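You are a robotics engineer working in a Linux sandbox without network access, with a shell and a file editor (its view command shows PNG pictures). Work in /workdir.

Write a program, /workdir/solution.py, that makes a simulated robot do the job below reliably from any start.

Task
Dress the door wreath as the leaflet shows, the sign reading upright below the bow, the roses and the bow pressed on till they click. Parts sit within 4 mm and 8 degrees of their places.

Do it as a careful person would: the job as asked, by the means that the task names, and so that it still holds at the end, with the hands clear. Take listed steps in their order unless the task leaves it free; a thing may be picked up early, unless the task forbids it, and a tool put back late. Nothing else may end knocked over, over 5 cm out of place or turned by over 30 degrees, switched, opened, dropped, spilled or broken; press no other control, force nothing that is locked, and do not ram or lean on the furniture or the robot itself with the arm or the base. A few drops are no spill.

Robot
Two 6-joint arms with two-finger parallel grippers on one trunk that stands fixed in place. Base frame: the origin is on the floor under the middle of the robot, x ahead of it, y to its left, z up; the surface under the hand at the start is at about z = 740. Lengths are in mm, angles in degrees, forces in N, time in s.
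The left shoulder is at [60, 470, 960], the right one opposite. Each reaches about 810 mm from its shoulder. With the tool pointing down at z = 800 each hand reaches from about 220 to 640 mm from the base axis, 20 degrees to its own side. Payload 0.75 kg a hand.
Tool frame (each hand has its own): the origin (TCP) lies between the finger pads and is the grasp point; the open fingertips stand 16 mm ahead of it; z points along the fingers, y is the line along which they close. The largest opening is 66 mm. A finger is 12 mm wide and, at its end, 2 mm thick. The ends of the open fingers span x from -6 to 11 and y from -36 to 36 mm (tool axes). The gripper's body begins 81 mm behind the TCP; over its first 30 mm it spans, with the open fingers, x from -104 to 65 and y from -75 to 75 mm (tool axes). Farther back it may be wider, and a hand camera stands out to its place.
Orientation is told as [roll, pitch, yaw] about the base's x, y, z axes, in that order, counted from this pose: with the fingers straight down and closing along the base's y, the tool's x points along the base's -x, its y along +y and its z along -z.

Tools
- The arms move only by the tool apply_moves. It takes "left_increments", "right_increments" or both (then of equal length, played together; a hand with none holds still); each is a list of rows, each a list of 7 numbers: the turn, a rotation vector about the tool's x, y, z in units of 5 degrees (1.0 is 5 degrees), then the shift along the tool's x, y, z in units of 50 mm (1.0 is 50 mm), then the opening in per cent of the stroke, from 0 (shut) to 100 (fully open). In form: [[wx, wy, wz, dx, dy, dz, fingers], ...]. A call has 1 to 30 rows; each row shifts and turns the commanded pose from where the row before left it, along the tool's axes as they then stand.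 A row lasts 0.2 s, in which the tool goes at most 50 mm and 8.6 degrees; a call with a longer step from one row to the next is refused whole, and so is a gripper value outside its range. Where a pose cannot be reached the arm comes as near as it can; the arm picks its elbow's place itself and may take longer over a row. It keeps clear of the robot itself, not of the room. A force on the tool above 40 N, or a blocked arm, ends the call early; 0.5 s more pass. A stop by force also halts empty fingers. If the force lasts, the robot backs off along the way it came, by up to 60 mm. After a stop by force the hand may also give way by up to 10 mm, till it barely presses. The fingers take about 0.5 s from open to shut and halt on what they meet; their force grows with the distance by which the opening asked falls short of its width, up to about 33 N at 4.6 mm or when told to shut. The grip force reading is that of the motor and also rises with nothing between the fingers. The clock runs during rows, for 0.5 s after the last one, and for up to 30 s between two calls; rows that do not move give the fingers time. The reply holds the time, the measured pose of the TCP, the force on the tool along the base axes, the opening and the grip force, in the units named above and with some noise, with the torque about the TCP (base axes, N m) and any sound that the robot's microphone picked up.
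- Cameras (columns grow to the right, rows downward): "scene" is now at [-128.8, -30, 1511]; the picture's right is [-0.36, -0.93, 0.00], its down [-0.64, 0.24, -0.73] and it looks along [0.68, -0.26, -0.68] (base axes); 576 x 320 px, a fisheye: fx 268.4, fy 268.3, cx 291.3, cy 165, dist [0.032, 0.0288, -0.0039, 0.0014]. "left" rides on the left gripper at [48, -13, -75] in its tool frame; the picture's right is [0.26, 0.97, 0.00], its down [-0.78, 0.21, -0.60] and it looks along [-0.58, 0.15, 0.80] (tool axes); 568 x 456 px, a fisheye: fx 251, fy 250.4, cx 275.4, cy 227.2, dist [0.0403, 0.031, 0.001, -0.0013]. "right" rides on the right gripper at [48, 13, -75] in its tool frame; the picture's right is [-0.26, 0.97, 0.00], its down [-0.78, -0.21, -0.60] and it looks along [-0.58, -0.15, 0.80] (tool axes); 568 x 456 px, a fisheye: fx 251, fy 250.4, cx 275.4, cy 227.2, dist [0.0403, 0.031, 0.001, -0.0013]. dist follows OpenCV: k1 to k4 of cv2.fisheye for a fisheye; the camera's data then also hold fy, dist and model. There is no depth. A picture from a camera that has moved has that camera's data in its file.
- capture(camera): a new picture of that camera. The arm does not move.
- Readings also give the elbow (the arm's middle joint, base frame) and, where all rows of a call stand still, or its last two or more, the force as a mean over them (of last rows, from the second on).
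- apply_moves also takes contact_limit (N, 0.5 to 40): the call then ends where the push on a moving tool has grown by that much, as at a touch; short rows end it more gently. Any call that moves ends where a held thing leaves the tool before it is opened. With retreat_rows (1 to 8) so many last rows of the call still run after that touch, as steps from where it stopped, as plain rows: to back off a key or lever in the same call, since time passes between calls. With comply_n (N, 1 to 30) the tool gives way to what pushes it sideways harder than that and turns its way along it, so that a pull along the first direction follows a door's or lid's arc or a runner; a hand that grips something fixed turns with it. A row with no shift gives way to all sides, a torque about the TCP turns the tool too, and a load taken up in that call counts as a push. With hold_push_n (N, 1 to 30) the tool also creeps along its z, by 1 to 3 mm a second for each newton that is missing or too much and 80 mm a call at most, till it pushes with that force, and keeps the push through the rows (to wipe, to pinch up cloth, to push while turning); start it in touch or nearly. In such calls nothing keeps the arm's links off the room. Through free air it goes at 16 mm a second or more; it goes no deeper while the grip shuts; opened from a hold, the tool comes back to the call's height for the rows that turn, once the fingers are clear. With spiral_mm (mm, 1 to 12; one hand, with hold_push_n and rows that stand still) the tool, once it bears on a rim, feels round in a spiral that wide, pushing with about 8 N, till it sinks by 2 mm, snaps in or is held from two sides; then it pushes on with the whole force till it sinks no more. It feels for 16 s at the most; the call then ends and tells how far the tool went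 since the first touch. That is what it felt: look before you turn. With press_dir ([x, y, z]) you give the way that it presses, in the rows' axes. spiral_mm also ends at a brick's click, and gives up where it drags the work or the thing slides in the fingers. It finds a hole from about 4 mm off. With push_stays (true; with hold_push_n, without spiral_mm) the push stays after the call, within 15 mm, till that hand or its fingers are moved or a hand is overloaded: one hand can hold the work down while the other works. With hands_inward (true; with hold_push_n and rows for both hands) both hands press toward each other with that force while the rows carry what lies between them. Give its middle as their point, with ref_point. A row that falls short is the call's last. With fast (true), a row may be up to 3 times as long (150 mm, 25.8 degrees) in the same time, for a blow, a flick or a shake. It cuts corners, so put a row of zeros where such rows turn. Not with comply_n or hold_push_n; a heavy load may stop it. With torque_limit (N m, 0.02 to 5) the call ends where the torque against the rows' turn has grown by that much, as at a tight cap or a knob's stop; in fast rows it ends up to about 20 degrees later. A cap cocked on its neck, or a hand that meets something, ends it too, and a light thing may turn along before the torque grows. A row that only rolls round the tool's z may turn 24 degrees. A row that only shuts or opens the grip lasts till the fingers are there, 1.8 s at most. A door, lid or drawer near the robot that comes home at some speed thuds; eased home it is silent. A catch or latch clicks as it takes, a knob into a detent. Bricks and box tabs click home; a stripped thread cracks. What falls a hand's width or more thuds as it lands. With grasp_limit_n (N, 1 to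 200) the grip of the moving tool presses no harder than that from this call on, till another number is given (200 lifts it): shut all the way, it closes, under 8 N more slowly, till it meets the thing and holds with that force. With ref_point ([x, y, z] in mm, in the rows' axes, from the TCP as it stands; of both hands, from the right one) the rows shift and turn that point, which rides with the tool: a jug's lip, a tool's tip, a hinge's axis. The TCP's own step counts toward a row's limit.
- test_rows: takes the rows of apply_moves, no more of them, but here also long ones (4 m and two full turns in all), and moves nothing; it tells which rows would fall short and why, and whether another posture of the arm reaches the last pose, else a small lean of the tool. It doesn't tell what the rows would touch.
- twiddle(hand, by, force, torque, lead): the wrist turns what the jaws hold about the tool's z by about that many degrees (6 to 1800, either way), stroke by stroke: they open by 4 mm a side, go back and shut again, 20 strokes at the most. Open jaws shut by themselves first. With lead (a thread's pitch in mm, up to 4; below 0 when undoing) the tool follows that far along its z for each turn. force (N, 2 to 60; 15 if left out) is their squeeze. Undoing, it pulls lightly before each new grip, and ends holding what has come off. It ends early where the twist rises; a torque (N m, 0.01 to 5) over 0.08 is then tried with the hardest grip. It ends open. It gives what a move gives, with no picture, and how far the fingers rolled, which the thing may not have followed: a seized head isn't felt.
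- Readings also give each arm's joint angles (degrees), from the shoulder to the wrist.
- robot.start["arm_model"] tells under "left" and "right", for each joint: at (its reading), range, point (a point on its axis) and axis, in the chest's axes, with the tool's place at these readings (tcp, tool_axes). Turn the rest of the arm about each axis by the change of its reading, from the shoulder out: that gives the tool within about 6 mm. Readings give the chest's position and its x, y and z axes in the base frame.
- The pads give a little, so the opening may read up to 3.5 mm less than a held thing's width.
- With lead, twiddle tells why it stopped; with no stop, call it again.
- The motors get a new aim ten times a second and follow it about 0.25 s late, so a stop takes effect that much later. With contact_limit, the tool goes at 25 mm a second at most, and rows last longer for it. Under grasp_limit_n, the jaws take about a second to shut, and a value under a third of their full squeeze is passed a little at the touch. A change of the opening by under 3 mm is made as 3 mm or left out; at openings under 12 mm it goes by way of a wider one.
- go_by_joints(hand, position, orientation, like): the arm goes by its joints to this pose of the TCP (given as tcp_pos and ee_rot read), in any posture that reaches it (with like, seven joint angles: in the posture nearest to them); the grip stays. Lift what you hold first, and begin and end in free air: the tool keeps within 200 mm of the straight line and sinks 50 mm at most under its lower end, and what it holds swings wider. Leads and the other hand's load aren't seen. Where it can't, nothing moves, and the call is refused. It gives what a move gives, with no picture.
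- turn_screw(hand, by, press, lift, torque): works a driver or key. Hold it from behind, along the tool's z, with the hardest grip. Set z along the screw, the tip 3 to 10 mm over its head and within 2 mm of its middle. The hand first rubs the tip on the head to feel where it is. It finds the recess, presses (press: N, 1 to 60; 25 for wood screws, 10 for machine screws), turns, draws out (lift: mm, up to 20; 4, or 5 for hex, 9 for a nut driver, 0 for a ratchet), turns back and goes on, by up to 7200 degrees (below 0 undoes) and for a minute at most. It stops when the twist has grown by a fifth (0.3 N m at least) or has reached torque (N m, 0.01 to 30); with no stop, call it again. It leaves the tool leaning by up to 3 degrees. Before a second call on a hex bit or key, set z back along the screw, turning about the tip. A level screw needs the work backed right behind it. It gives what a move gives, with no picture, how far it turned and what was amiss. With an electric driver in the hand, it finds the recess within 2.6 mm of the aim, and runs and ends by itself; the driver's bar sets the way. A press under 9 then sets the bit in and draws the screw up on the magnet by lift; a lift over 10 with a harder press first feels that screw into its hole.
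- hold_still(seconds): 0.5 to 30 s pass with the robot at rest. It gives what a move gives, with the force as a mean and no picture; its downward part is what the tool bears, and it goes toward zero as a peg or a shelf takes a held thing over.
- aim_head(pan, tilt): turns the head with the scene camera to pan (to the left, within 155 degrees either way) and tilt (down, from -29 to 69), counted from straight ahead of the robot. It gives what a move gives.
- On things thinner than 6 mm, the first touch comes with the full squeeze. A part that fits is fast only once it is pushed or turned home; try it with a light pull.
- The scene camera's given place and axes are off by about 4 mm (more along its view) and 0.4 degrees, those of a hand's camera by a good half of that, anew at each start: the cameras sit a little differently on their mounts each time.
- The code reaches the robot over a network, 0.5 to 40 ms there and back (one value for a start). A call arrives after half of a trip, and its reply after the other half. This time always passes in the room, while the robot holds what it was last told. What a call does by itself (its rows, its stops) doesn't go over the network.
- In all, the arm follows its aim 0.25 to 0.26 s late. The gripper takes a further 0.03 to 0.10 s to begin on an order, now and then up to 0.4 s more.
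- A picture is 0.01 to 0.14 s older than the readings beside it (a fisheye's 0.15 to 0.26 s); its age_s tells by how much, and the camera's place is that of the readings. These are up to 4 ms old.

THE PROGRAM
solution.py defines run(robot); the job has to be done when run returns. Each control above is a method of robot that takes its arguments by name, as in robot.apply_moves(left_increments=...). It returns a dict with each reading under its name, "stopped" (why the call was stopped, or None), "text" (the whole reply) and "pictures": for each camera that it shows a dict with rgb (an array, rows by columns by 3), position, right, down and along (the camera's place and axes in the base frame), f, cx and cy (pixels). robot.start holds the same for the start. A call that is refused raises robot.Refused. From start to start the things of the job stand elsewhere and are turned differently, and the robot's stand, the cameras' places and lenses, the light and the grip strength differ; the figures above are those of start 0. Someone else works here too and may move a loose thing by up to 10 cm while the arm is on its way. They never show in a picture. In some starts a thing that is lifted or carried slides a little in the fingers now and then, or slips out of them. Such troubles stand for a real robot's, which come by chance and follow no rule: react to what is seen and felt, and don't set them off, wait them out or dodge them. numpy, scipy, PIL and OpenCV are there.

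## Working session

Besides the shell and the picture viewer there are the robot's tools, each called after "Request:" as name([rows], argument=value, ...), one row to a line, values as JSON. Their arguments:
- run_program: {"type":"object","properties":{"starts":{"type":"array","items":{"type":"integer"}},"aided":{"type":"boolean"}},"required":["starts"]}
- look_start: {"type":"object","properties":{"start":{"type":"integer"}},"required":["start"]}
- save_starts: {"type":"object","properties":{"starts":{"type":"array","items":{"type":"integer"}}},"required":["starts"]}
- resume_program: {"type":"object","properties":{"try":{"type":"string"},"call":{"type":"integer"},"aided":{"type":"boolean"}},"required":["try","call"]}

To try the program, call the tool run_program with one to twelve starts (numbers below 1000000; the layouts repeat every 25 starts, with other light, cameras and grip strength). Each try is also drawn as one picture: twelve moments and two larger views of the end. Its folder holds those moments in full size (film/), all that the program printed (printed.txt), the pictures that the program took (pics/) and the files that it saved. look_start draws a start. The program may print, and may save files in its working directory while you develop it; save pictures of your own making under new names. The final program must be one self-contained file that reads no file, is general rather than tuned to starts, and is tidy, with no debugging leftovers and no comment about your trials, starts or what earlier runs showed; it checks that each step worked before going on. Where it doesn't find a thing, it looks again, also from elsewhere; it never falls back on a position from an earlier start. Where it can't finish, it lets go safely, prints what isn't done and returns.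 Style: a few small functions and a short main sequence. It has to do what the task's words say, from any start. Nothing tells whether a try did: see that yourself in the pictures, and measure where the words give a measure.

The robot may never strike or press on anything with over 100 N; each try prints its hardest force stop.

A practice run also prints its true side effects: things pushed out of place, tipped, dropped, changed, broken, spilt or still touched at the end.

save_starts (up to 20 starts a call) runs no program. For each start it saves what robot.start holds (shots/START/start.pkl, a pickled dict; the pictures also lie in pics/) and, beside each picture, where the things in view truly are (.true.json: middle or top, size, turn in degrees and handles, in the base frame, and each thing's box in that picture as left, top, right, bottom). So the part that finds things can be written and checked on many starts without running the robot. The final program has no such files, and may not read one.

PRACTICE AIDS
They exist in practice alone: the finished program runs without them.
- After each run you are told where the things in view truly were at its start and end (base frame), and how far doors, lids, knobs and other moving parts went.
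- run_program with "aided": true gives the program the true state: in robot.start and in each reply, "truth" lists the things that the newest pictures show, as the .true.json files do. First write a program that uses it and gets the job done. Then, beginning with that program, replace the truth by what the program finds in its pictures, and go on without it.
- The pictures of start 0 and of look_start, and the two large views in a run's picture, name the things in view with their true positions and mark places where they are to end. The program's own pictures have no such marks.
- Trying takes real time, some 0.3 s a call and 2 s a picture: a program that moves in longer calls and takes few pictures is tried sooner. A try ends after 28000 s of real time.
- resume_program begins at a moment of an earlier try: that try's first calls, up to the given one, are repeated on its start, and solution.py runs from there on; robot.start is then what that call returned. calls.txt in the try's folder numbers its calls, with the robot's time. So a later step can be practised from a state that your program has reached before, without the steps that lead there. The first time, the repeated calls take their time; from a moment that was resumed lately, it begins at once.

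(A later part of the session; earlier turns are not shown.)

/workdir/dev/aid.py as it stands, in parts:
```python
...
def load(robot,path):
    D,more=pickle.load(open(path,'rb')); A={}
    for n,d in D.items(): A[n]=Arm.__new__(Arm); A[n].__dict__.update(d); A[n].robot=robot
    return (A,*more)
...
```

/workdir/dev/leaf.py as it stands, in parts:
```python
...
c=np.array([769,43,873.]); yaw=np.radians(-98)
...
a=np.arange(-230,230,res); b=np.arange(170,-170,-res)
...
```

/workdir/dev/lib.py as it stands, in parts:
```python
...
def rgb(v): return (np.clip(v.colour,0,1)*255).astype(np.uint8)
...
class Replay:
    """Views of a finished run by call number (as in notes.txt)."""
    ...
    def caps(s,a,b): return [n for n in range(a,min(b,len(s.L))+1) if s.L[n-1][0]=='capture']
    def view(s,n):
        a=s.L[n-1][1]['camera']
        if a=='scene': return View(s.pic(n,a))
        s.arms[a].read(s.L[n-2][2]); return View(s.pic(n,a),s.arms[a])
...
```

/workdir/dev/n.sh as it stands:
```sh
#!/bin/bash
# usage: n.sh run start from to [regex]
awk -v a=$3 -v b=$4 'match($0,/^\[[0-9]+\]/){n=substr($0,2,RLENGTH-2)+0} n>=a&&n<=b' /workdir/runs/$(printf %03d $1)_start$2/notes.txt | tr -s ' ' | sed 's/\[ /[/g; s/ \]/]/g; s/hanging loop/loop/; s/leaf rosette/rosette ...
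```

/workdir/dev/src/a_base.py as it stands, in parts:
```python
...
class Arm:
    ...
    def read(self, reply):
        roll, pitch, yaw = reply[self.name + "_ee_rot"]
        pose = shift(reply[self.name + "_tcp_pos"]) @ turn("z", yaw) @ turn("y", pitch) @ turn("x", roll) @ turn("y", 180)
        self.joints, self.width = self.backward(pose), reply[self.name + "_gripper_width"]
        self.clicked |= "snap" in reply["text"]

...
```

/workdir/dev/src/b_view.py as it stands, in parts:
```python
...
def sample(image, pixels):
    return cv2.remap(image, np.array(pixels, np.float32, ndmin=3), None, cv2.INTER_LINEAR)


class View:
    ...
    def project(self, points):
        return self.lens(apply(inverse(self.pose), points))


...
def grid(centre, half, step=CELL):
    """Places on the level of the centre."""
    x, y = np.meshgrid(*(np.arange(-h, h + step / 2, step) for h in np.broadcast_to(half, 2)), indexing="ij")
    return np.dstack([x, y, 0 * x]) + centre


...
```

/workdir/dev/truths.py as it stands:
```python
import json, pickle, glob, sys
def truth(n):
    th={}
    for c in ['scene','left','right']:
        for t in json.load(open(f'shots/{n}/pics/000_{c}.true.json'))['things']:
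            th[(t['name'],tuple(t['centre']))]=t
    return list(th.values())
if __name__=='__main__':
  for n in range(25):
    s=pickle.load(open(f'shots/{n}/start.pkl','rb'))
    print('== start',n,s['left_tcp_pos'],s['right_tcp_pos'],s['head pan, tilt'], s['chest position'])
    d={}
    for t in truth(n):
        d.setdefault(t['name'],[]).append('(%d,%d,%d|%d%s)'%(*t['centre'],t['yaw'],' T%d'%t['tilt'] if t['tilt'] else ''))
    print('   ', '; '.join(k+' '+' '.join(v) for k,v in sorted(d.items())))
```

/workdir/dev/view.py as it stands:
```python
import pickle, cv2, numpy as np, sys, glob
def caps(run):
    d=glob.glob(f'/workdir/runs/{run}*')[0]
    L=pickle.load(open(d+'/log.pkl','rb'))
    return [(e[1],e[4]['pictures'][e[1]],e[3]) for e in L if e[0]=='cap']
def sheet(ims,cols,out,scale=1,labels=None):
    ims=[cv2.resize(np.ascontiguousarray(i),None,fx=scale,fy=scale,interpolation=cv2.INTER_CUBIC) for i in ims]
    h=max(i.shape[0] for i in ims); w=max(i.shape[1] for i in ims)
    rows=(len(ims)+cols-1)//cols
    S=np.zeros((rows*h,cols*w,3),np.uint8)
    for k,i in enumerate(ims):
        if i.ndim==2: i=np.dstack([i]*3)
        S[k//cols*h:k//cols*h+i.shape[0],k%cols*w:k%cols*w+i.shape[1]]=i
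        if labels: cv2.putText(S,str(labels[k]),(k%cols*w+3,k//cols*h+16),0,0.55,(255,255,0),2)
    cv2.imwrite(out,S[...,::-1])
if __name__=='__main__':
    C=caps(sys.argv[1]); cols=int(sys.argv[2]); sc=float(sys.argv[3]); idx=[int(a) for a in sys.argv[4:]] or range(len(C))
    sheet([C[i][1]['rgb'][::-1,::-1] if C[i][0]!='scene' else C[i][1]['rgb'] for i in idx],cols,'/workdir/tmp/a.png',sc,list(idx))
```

```bash
cd /workdir; W=200 dev/n.sh 24 1 1040 1210 | grep -v "in_hand"; python3 - <<'E'
import pickle,numpy as np
L=pickle.load(open('/workdir/runs/024_start1/log.pkl','rb'))
for n in range(1134,1146):
    name,kw,r=L[n-1]; print(n,name,[ (k,len(v) if isinstance(v,list) else v) for k,v in kw.items()],r.get('left_tcp_pos'),r.get('right_tcp_pos'),r.get('left_joint angles'),r.get('right_joint angles'))
print(L[1141][2]['text'])
E
```

```text
[1051] ring 0.69 [476.3 -9.4 774.6] 4.0 [-1.1 -1.1 0.1] ringerr [7.3 11.6] 1.0 #147
[1051] note left [('red', 616, 426, 0.98), ('bow', 418, 243, 0.59), ('whi', 727, 114, 0.48), ('whi', 352, 87, 0.45)]
[1065] inspect red rose 0.63 [618.3 406.9 751.8] 47 110 parterr [3.3 -1.1 18.8] T 51 yaw 2 #150
[1065] plan red rose 1 left 1.6
[1072] last look red rose 0.59 [-0.5 0 0.2] parterr [2.8 -1.1 19.1] T 51 yaw 2 #151
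[1075] grab red rose 51.8 [-1.8 -0.5 -1] [0 49.8 67.1 16.1 58.6 93.7]
[1078] goal 0 0.7
[1082] ring 0.62 [478.8 -9.6 773.7] 3.7 [2.5 -0.3 -0.9] ringerr [9.8 11.4] 0.7 #154
[1086] aim 0.32 [-1.9 1.3 1.1] ringerr [6.7 13.7] 1.6 parterr [7.7 10.7 3.4] T 7 yaw -1 #156
[1090] hover [0.4 0.2 13.1] [57 49 62 3 34 3] TRUE [0.9 1.3 9.5] tilt 7 yaw -3
[1091] sink 7.64
[1096] aim 0.38 [-0.6 0.2 0.6] ringerr [6.2 14] 1.6 parterr [7.6 10.7 3.5] T 7 yaw -1 #158
[1099] hover [-0.2 -0.4 13.5] [57 50 61 3 34 3] TRUE [1.9 -0.7 10.5] tilt 7 yaw -3
[1100] sink 4.36
[1101] >> ['heard: snap'] None
[1101] press 10 True [-3.2 -0.6 -2.1]
[1122] ring 0.6 [477.1 -9.1 775.1] 3.8 [2 -2.1 -1.1] ringerr [8.1 11.9] 0.8 #159
[1122] check red rose 0.6 [-0.5 0.4 -0.2] 0.5 -0.2 ringerr [8.1 11.9] 0.8 parterr [8.8 10.9 -0.9] T 0 yaw 3 #162
[1122] reach white rose (2,) right [1.5024477317946792, 0.4178892308735936]
[1141] ring 0.48 [476.6 -8 775.3] 3.8 [-0.5 1.1 0.2] ringerr [7.6 13] 0.8 #163
[1141] note right [('bow', 691, -369, 0.98), ('whi', 511, -321, 0.84), ('whi', 388, -219, 0.74), ('whi', 568, -138, 0.67)]
[1142] >> [] stopped in row 9 (right hand): the arm was blocked; the commanded pose is now the measured one
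[1142] TROUBLE the right arm stopped short: stopped in row 9 (right hand): the arm was blocked; the commanded pose is now the measured one
[1148] reach white rose (2,) right [1.5752292324631572, 0.40863495106819087]
[1166] ring 0.57 [476.6 -8.3 774.8] 3.9 [0 -0.2 -0.5] ringerr [7.6 12.7] 0.9 #164
[1166] note right [('bow', 688, -372, 0.96), ('whi', 508, -321, 0.81), ('whi', 571, -138, 0.75), ('whi', 388, -219, 0.74)]
[1180] inspect white rose 0.53 [385.1 -223.4 750.8] 1 0 parterr [15.1 12.6 1.8] T 0 yaw 0 #167
[1180] plan white rose 1 right 2.5
[1187] last look white rose 0.42 [0.5 -4.2 -0.2] parterr [15.6 8.4 1.6] T 0 yaw 0 #168
[1194] grab white rose 45.4 [0.4 0.4 -0.6] [19.2 35.2 104.7 40.8 65.2 -134.1]
[1197] goal 0 1.6
[1201] ring 0.65 [474.6 -8.3 775] 3.6 [-2.1 -0 0.2] ringerr [5.6 12.7] 0.6 #171
[1205] aim 0.28 [1.4 5.3 0.3] ringerr [4.3 17.9] -1.0 parterr [3.5 11.4 0.6] T 0 yaw -2 #173
[1207] hover [0.1 -0.4 13.3] [57 58 48 -23 41 31] TRUE [2.2 6.1 13.5] tilt 1 yaw 1
[1208] sink 2.7
[1209] press 10 False [-1.9 0.9 -0.2]
[1210] press 14 False [-1.8 0.6 -0.2]
1134 apply_moves [('right_increments', 1)] [433.1, 535.2, 981.2] [396.2, -227.1, 974.7] [-12.5, 5.5, 0.0, 98.6, 5.0, 76.2, -0.4] [37.5, 11.3, 0.0, 92.0, -3.6, 75.2, -0.8]
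1135 capture [('camera', 'right')] None None None None
1136 apply_moves [('right_increments', 9)] [433.0, 535.1, 981.3] [412.8, -39.8, 963.7] [-12.5, 5.4, 0.0, 98.6, 5.0, 76.1, -0.4] [51.8, 39.4, 0.0, 49.1, -3.2, 85.8, -0.7]
1137 apply_moves [('right_increments', 1)] [433.0, 535.1, 981.3] [412.9, -39.7, 963.8] [-12.5, 5.4, 0.0, 98.6, 5.0, 76.1, -0.4] [51.8, 39.4, 0.0, 49.1, -3.2, 85.8, -0.7]
1138 capture [('camera', 'right')] None None None None
1139 apply_moves [('right_increments', 9)] [432.9, 535.1, 981.5] [568.1, -69.2, 949.1] [-12.5, 5.4, 0.0, 98.6, 5.0, 76.1, -0.4] [39.1, 57.6, 0.0, 19.8, -2.6, 82.4, -0.8]
1140 apply_moves [('right_increments', 1)] [432.9, 535.1, 981.5] [570.7, -67.1, 941.9] [-12.5, 5.4, 0.0, 98.6, 5.0, 76.1, -0.4] [39.1, 59.1, 0.0, 18.2, -2.6, 82.3, -0.9]
1141 capture [('camera', 'right')] None None None None
1142 apply_moves [('right_increments', 9)] [432.9, 535.0, 981.6] [515.9, -148.1, 890.9] [-12.5, 5.3, 0.0, 98.6, 5.0, 76.1, -0.4] [41.5, 38.3, 0.0, 67.2, -19.5, 65.8, 54.7]
1143 apply_moves [('right_increments', 1)] [433.0, 534.9, 981.6] [515.7, -148.2, 890.7] [-12.5, 5.3, 0.0, 98.6, 5.0, 76.1, -0.4] [41.5, 38.3, 0.0, 67.3, -19.5, 65.8, 54.7]
1144 apply_moves [('right_increments', 2)] [433.0, 534.9, 981.6] [516.9, -147.1, 892.9] [-12.5, 5.3, 0.0, 98.6, 5.0, 76.1, -0.4] [41.5, 38.3, 0.0, 66.9, -19.5, 65.8, 54.7]
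1145 apply_moves [('right_increments', 9)] [433.0, 534.9, 981.6] [518.4, -146.2, 896.1] [-12.5, 5.3, 0.0, 98.6, 5.1, 76.1, -0.4] [41.5, 38.3, 0.0, 66.2, -19.5, 66.2, 54.7]
time_s: 1439.1
left_tcp_pos: [432.9, 535.0, 981.6]
left_ee_rot: [-4.9, 0.0, 13.4]
left_wrist_force: [0.0, -0.8, -0.1]
left_wrist_torque: [0.07, 0.03, 0.0]
left_gripper_width: 65.7
left_grip_force: 0.0
left_joint angles: [-12.5, 5.3, 0.0, 98.6, 5.0, 76.1, -0.4]
left_elbow: [145.0, 489.2, 1252.9]
right_tcp_pos: [515.9, -148.1, 890.9]
right_ee_rot: [-4.9, -19.7, -5.7]
right_wrist_force: [-5.5, -5.4, -0.9]
right_wrist_torque: [0.1, -0.14, 0.09]
right_gripper_width: 66.1
right_grip_force: 0.0
right_joint angles: [41.5, 38.3, 0.0, 67.2, -19.5, 65.8, 54.7]
right_elbow: [234.0, -316.2, 1158.9]
right joints allow a turn about the tool's z of: [120.0, -230.0]
chest position: [0.0, -0.0, 960.1]
chest axes: [[1.0, 0.0, 0.0], [0.0, 1.0, 0.0], [0.0, 0.0, 1.0]]
head pan, tilt: [-0.1, 47.9]
stops so far: 1
stopped in row 9 (right hand): the arm was blocked; the commanded pose is now the measured one
```

```bash
cd /workdir; python3 - <<'E'
import pickle,numpy as np,glob
np.set_printoptions(precision=1,suppress=True,linewidth=250)
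for f in sorted(glob.glob('runs/025_start*/out.pkl')):
    for o in pickle.load(open(f,'rb')):
        if o['method']=='spiral':
            true_move=o['e1'][:2]+o['ring'][:2]-(o['e0'][:2]+o['h'][:2]); read=o['zs'][-1][:2]-o['h'][:2]
            print(o['kind'][:3],o['peg'],'read',o['zs'][-1],'flex',read-true_move,'first',o['zs'][0],o['note'][:7])
E
```

```text
whi 2 read [  6.6   0.5 -10.2] flex [ 0.4 -0. ] first [ 0.  -0.5  2.7] stopped
whi 2 read [  1.2  -1.  -11.7] flex [ 0.2 -0.4] first [0.1 0.3 0.7] Nonethe
red 1 read [-1.1  0.  -8.9] flex [1.3 0.4] first [2.1 0.1 4.1] stopped
red 1 read [ 3.  -3.4 -8.9] flex [-0.3 -0.1] first [-0.6 -0.2  2.5] Nonethe
whi 4 read [ 2.4  6.2 -7.6] flex [-0.2  0. ] first [1.4 0.3 0.8] Nonethe
whi 4 read [  2.   -7.2 -16.7] flex [-0.5 -0.8] first [ 0.8 -0.3  1.5] stopped
red 7 read [-0.3  0.4 -8.3] flex [-0.8 -0.3] first [0.1 0.3 0.6] stopped
red 7 read [ 3.  -0.6 -8.4] flex [ 0.9 -0.2] first [ 0.1 -1.  -0.8] Nonethe
whi 6 read [ 0.   2.3 -8.9] flex [ 0.2 -0.5] first [-0.   0.1  0.1] Nonethe
whi 6 read [ 0.9  4.  -8.9] flex [-0.3 -0. ] first [-1.5  0.2 -2.5] Nonethe
red 3 read [  4.1   0.5 -11.3] flex [0.5 0.5] first [-1.1  1.  -1. ] stopped
red 3 read [  2.3  -0.9 -13. ] flex [0.8 0.7] first [0.7 1.4 0.3] Nonethe
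whi 2 read [  2.4   0.1 -10. ] flex [ 0.1 -1.3] first [0.4 0.9 1.4] Nonethe
whi 2 read [  1.9  -0.  -10.4] flex [-0.  -0.6] first [ 1.1 -0.6  2.7] Nonethe
red 1 read [ 2.4  1.1 -8.2] flex [ 1.  -0.6] first [-0.5 -0.4 -1.2] stopped
red 1 read [ 1.7  0.9 -8.1] flex [ 0.6 -0.1] first [-1.5  0.3 -2.3] stopped
whi 4 read [ 1.7 -0.6 -7.2] flex [ 0.5 -0.7] first [ 1.  -0.1  0.6] Nonethe
whi 4 read [ 0.7 -0.7 -6.9] flex [-0.8  0.4] first [-1.7  0.2 -1.5] Nonethe
red 7 read [  1.9   0.4 -10.1] flex [ 0.4 -0.6] first [-0.9  0.5  0.1] Nonethe
red 7 read [  5.1  -0.8 -12.4] flex [ 0.9 -0.6] first [-0.5 -0.   0.1] Nonethe
whi 6 read [  8.    3.5 -22.6] flex [ 2.3 -0.2] first [-0.6  1.1  0.7] stopped
red 3 read [ 1.8 -1.  -9.9] flex [0.3 1.1] first [-0.   1.1  1. ] stopped
red 3 read [  4.8  -0.5 -11.1] flex [ 0.6 -0.9] first [-0.1  0.3  0.6] Nonethe
whi 2 read [  2.1   1.4 -11.6] flex [ 0.8 -0.5] first [-0.3 -0.5  2.3] Nonethe
whi 2 read [ 1.2 -0.8 -8.7] flex [1.2 0.7] first [-0.3  0.7  0.1] Nonethe
red 1 read [ 1.7 -0.2 -8.2] flex [0.  0.1] first [-1.3 -1.4 -1. ] stopped
red 1 read [ 1.2  0.3 -7.4] flex [0.8 0.4] first [-0.5  0.3  1.8] Nonethe
whi 4 read [ 1.7 -0.4 -8.2] flex [-0.4 -0.4] first [-0.2 -0.7 -0.1] Nonethe
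whi 4 read [-2.5 -4.2 -7.5] flex [-0.5 -0.4] first [-0.6 -0.5 -0.1] Nonethe
red 7 read [  4.6  -1.3 -10. ] flex [0.5 0.5] first [ 0.5 -0.3  2.4] Nonethe
red 7 read [  1.9  -2.6 -12. ] flex [ 0.2 -0.6] first [-1.   0.8 -0. ] Nonethe
whi 6 read [ 1.  -0.9 -8.7] flex [ 0.6 -0.4] first [-0.8  0.3  0.6] Nonethe
whi 6 read [  2.4  -5.  -25.5] flex [ 0.2 -0.1] first [-0.9 -0.6 -0.2] stopped
red 3 read [  1.1  -1.1 -11. ] flex [0.1 0.6] first [-0.2  0.2  1. ] Nonethe
red 3 read [  2.1  -0.4 -13.3] flex [ 0.9 -0.3] first [ 0.5 -1.2  1.6] Nonethe
```

```bash
cd /workdir; cat dev/tries.py | head -30; for k in rosette sign loop; do python3 dev/tries.py 24 $k | cut -c1-150 | head -40; done
```

```text
import sys,re,glob,numpy as np
run=int(sys.argv[1]); only=sys.argv[2] if len(sys.argv)>2 else ''
def vec(s): return np.array(s.split(),float)
tot={}
for d in sorted(glob.glob(f'/workdir/runs/{run:03d}_start*')):
    cur=None; rows=[]
    for l in open(d+'/notes.txt'):
        m=re.match(r'\[(\d+)\] (.*)',l)
        if not m: continue
        n,t=m.groups()
        if t.startswith('grab'): cur=dict(n=n,kind=t[5:8],tries=[],end=''); rows.append(cur)
        elif cur is None: continue
        elif t.startswith('hover'):
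            v=re.findall(r'\[([-\d. e+]+)\]',t); q=vec(v[1]); e=None
            if len(v)>2: e=vec(v[2]); tilt=re.search(r'tilt (\d+)',t)[1]
            cur['tries'].append(f"({e[0]:.0f},{e[1]:.0f},z{e[2]-vec(v[0])[2]:.0f},t{tilt})" if e is not None else '()'); cur.setdefault('q',q)
        elif t.startswith('sink'): cur['tries'][-1]+=f"{float(t.split()[1]):.0f}"
        elif t.startswith('slide'): cur['tries'][-1]+='s'
        elif t.startswith('press'): cur['tries'][-1]+='p' if 'False' in t else 'P'
        elif t.startswith('check'): cur['end']='OK'
        elif t.startswith('TROUBLE') and not cur['end']: cur['end']='FAIL'
    for r in rows:
        if r['tries']:
            tot.setdefault(r['kind'],[]).append(len(r['tries']) if r['end']=='OK' else 0)
            if only=='all' or only and r['kind'] in only or not only and (len(r['tries'])>1 or r['end']!='OK'): print(d.split('start')[1],r['n'],r['kind'],r['q'].astype(int).tolist(),' '.join(r['tries'][:4]),len(r['tries']),r['end'])
for k,v in tot.items(): print(k,''.join(map(str,v)))
lea 1111111113111113111215111111111
sig 111101
han 1111
red 2131241211114111
whi 000111000000000311311
bow 2001
0 555 sig [49, 52, 59, 25, 47, -53] (0,0,z0,t0)1ssss 1 OK
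1 594 sig [43, 51, 57, 19, 58, -48] (1,0,z-1,t0)1ss 1 OK
12 640 sig [46, 50, 62, 22, 50, -51] (1,0,z0,t0)3sss 1 OK
2 581 sig [49, 52, 59, 26, 50, -57] (-1,1,z1,t1)1s 1 OK
3 875 sig [38, 45, 68, 9, 56, -36] (1,-1,z-1,t0)2sssss (-1,-1,z2,t0)2sssss (-2,2,z1,t0)2sssss (4,-1,z2,t0)6 7 FAIL
5 688 sig [49, 50, 58, 8, 63, -47] (1,-2,z-2,t1)0ss 1 OK
lea 1111111113111113111215111111111
sig 111101
han 1111
red 2131241211114111
whi 000111000000000311311
bow 2001
lea 1111111113111113111215111111111
sig 111101
han 1111
red 2131241211114111
whi 000111000000000311311
bow 2001
```

```bash
cd /workdir; python3 - <<'E'
import re,glob,numpy as np
S={}
for f in glob.glob('runs/02[345]_start*/notes.txt'):
    last=None; first=None
    for l in open(f):
        if 'grab' in l: first=None
        m=re.search(r'in_hand (\w+)[ a-z]* ([\d.]+)',l)
        if m: last=(m[1],float(m[2])); first=first or last[1]
        m=re.search(r'aim.* T (\d+) yaw (-?\d+)',l)
        if m and last: S.setdefault(last[0],[]).append((last[1],int(m[1]),first))
for k,v in S.items():
    v=np.array(v)
    for lo,hi in((0,3),(4,8),(9,15),(16,90)):
        m=(v[:,1]>=lo)&(v[:,1]<=hi)
        if m.any(): print(k,lo,hi,m.sum(),np.percentile(v[m,0],[0,5,50,95,100]).round(2),'rel first',np.percentile(v[m,0]/v[m,2],[0,5,50,95,100]).round(2))
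E
```

```text
leaf 0 3 37 [0.1  0.17 0.5  0.53 0.56] rel first [0.37 0.64 0.98 1.09 1.11]
leaf 4 8 1 [0.45 0.45 0.45 0.45 0.45] rel first [0.87 0.87 0.87 0.87 0.87]
leaf 16 90 2 [0.11 0.11 0.12 0.14 0.14] rel first [0.41 0.41 0.46 0.51 0.52]
sign 0 3 12 [0.67 0.69 0.75 0.78 0.79] rel first [0.91 0.94 1.01 1.08 1.08]
hanging 0 3 4 [0.45 0.45 0.49 0.53 0.54] rel first [1.06 1.08 1.19 1.23 1.23]
red 0 3 112 [0.45 0.49 0.55 0.65 0.68] rel first [0.94 0.98 1.09 1.27 1.38]
red 4 8 5 [0.53 0.54 0.56 0.6  0.6 ] rel first [0.95 0.96 1.   1.04 1.04]
white 0 3 144 [0.17 0.21 0.29 0.45 0.5 ] rel first [0.65 0.73 0.91 1.21 1.43]
white 4 8 27 [0.21 0.21 0.28 0.37 0.39] rel first [0.68 0.71 0.88 1.19 1.26]
white 9 15 5 [0.21 0.22 0.25 0.27 0.27] rel first [0.62 0.66 0.86 0.87 0.87]
white 16 90 4 [0.21 0.21 0.22 0.23 0.23] rel first [0.75 0.76 0.79 0.82 0.82]
bow 0 3 5 [0.31 0.31 0.35 0.39 0.39] rel first [1.03 1.03 1.05 1.06 1.06]
bow 4 8 3 [0.21 0.21 0.22 0.25 0.25] rel first [0.7  0.7  0.73 0.82 0.83]
bow 9 15 2 [0.21 0.21 0.21 0.21 0.21] rel first [0.7 0.7 0.7 0.7 0.7]
bow 16 90 7 [0.17 0.17 0.18 0.2  0.2 ] rel first [1.21 1.24 1.29 1.41 1.43]
```

```bash
cd /workdir; cat > tmp/drift.py <<'E'
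import pickle,sys,glob,numpy as np
def wrap(d,p=360): return (d+p/2)%p-p/2
for d in sorted(glob.glob(f'/workdir/runs/{int(sys.argv[1]):03d}_start*')):
    L=pickle.load(open(d+'/log.pkl','rb')); last={}; out={}
    for n,(name,kw,r) in enumerate(L,1):
        T=r.get('truth') if name=='capture' else None
        if not T: continue
        R=[t for t in T if 'vine' in t['name']]
        if not R: continue
        R=R[0]
        for t in T:
            v=np.array(t['centre'][:2])-R['centre'][:2]
            if t['name'] in('hanging loop','leaf rosette','gold bow','welcome sign') and 760<t['foot_top_z'][0]<791 and np.hypot(*v)<145:
                peg=round((np.degrees(np.arctan2(v[1],v[0]))-R['yaw']-90)/45)%8 if 'sign' not in t['name'] else 0
                key=t['name'].split()[1][:3]+str(peg); val=(round(wrap(t['yaw']-R['yaw'],72 if 'ros' in key else 360)),t['tilt'])
                if key not in last or abs(val[0]-last[key][0])>1 or abs(val[1]-last[key][1])>2: last[key]=val; out.setdefault(key,[]).append(f'{n}:{val[0]}'+(f'/t{val[1]}' if val[1]>1 else ''))
    print(d.split('start')[1],'; '.join(k+' '+' '.join(v) for k,v in out.items()))
E
python3 tmp/drift.py 24; python3 tmp/drift.py 23
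```

```text
0 ros5 228:-1; ros7 335:-1; ros3 415:-1; ros1 497:-3; sig0 589:0; loo0 669:0/t9 1844:0/t2; bow0 1844:-1
1 ros3 305:-18 657:-20; ros5 383:-19 733:-17/t2 1523:-19; ros1 459:-17 657:-19; ros7 539:-15; sig0 623:-90; loo6 733:-87/t9 1237:-85/t9 1611:-83/t9
12 ros5 227:-3; ros7 326:-5 370:-8 416:0; ros3 501:0; ros1 584:0; sig0 671:0
2 ros5 261:1; ros7 368:0; ros3 441:0; ros1 526:1; sig0 608:0; loo0 685:0/t8
3 ros5 312:-2 707:1/t12 707:17/t18 711:23; ros7 404:-2; ros3 530:0 711:5; ros2 714:-11/t50 724:-12/t40 736:-15/t16 773:-20 817:-29
5 ros5 199:0; ros7 279:7 332:-6 379:1; ros3 461:-6 509:0; ros1 587:-6 632:0 1594:-2; sig0 715:0; loo0 800:-4/t10 887:-6/t10 913:-8/t10 1515:-9/t7 1576:-6/t9 1731:-8/t7 1826:-7/t2; bow0 1501:21/t21 1515:-3/t21 1522:-4/t24 1826:-2
0 loo3 377:-58/t2; loo4 567:-71/t2
13 
16 
21 bow5 305:-58/t5; bow4 571:-57; bow3 590:-27/t8 893:-27
3 
5 bow0 302:-174/t4; bow7 538:-174/t5
8 
```

```bash
cd /workdir; python3 - <<'E'
import sys; sys.path.insert(0,'dev')
from truths import truth
print([(n,[t['yaw'] for t in truth(n) if 'vine' in t['name']],[t['yaw'] for t in truth(n) if 'board' in t['name']]) for n in range(25)])
print([t for t in truth(1) if 'vine' in t['name']])
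E
ls runs/024_start1 shots/1 pics | head -40
```

```text
[(0, [-90.0], [-90.0]), (1, [4.0], [-90.0]), (2, [-90.0], [-90.0]), (3, [-90.0], [-90.0]), (4, [-91.0], [-91.0]), (5, [-95.0], [-90.0]), (6, [-90.0], [-90.0]), (7, [-90.0], [-90.0]), (8, [-87.0], [-87.0]), (9, [-90.0], [-90.0]), (10, [-90.0], [-90.0]), (11, [-89.0], [-90.0]), (12, [-91.0], [-91.0]), (13, [-90.0], [-90.0]), (14, [-90.0], [-90.0]), (15, [-90.0], [-90.0]), (16, [-90.0], [-90.0]), (17, [-90.0], [-90.0]), (18, [-90.0], [-90.0]), (19, [-178.0], [-90.0]), (20, [-90.0], [-90.0]), (21, [179.0], [-90.0]), (22, [-90.0], [-90.0]), (23, [-2.0], [-90.0]), (24, [-90.0], [-90.0])]
[{'name': 'vine ring', 'centre': [562.0, 23.0, 772.0], 'size': [244.0, 244.0, 47.0], 'yaw': 4.0, 'tilt': 0, 'foot_top_z': [749.0, 796.0], 'box': [363, 101, 504, 252]}]
pics:

runs/024_start1:
cal.pkl
calls.txt
draw
film
film.png
log.pkl
notes.txt
pics
printed.txt
solution.py

shots/1:
pics
start.pkl
```

Request:
look_start(start=1)

```text
time_s: 0.0
left_tcp_pos: [329.6, 126.1, 1003.4]
left_ee_rot: [0.8, 0.6, -0.2]
left_wrist_force: [0.3, 0.1, 0.2]
left_wrist_torque: [-0.05, 0.02, 0.01]
left_gripper_width: 66.1
left_grip_force: 0.0
left_joint angles: [51.9, 16.4, 0.0, 79.0, 0.0, 85.7, 51.6]
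left_elbow: [147.0, 358.8, 1230.9]
right_tcp_pos: [378.1, -228.2, 990.5]
right_ee_rot: [-0.6, 0.7, 0.2]
right_wrist_force: [-1.0, -0.3, 0.3]
right_wrist_torque: [0.05, -0.02, -0.01]
right_gripper_width: 66.1
right_grip_force: 0.1
right_joint angles: [37.3, 9.5, 0.0, 91.3, -0.1, 80.2, 37.1]
right_elbow: [146.1, -404.1, 1245.9]
chest position: [0.0, -0.0, 960.1]
chest axes: [[1.0, 0.0, 0.0], [0.0, 1.0, 0.0], [0.0, 0.0, 1.0]]
head pan, tilt: [12.6, 44.9]
pictures: runs/026_start1/pics/000_scene.png, runs/026_start1/pics/000_right.png, runs/026_start1/pics/000_left.png
```

View /workdir/runs/026_start1/pics/000_scene.png

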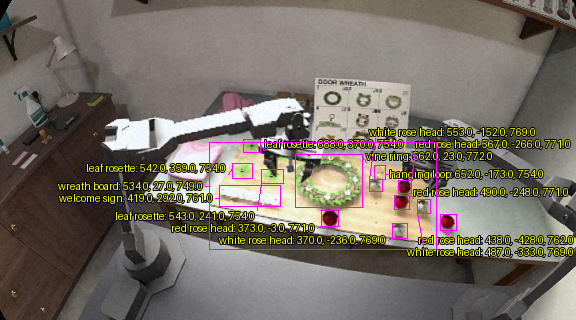

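View /workdir/runs/024_start1/film.png

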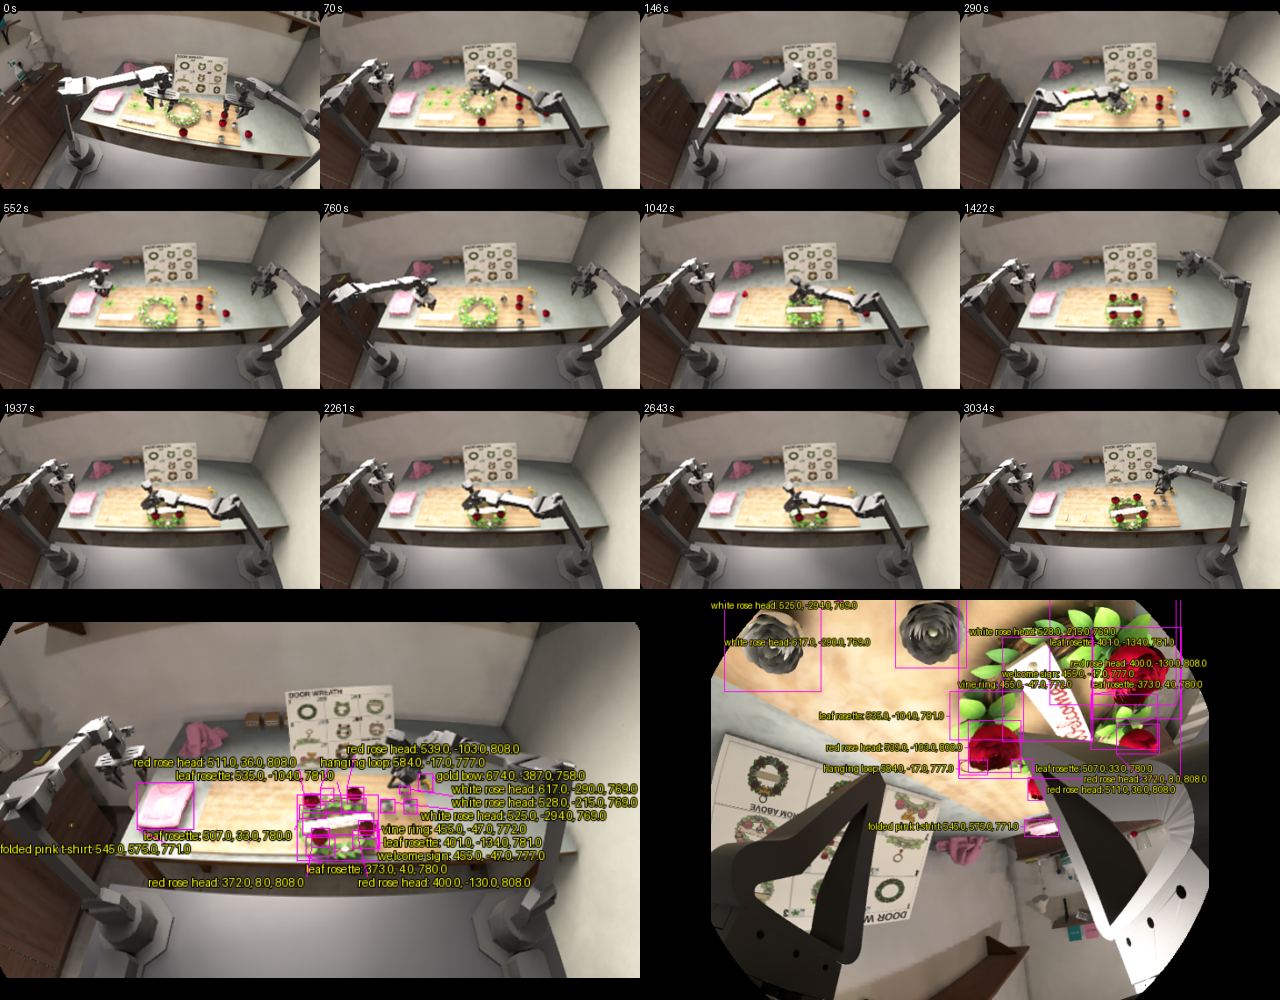

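```bash
cd /workdir; cat dev/leaf.py | head -30; ls tmp/*.png | head -40
```

```text
import sys; sys.path.insert(0,'/workdir/dev')
from geo import *; from view import *
C=caps('005')
c=np.array([769,43,873.]); yaw=np.radians(-98)
u=np.array([np.cos(yaw),np.sin(yaw),0]); n=np.array([-np.sin(yaw),np.cos(yaw),0])
t=np.radians(20); v=n*np.sin(t)+np.array([0,0,np.cos(t)])
res=0.25
a=np.arange(-230,230,res); b=np.arange(170,-170,-res)
X=c+a[None,:,None]*u+b[:,None,None]*v
def rect(i):
    p=C[i][1]; uv=proj(p,X).astype(np.float32)
    im=cv2.remap(p['rgb'],uv[...,0],uv[...,1],cv2.INTER_LANCZOS4).astype(float)
    return np.clip(im*1.9,0,255).astype(np.uint8)
cv2.imwrite('tmp/a.png',rect(4)[...,::-1])
cv2.imwrite('tmp/b.png',np.vstack([rect(2)[100:650],rect(5)[500:1300]])[...,::-1])
tmp/a.png
tmp/b.png
tmp/s0.png
tmp/s1.png
```

```bash
cd /workdir; python3 dev/leaf.py; cp tmp/a.png tmp/leaflet.png; cat > tmp/v2.py <<'E'
exec(open('/workdir/dev/lib.py').read())
ims=[]
for run,st in [(24,0),(24,1),(23,21)]:
    R=Replay(run,st); c=R.caps(6,60); v=R.view(c[0]); T=[t for t in R.truth(c[0]) if 'vine' in t['name']][0]
    P=grid([*T['centre'][:2],775],150,.5)[::-1,::-1]; ims.append(sample(rgb(v),v.project(P)))
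sheet(ims,3,'/workdir/tmp/a.png')
E
python3 tmp/v2.py
```

```text
(no output)
```

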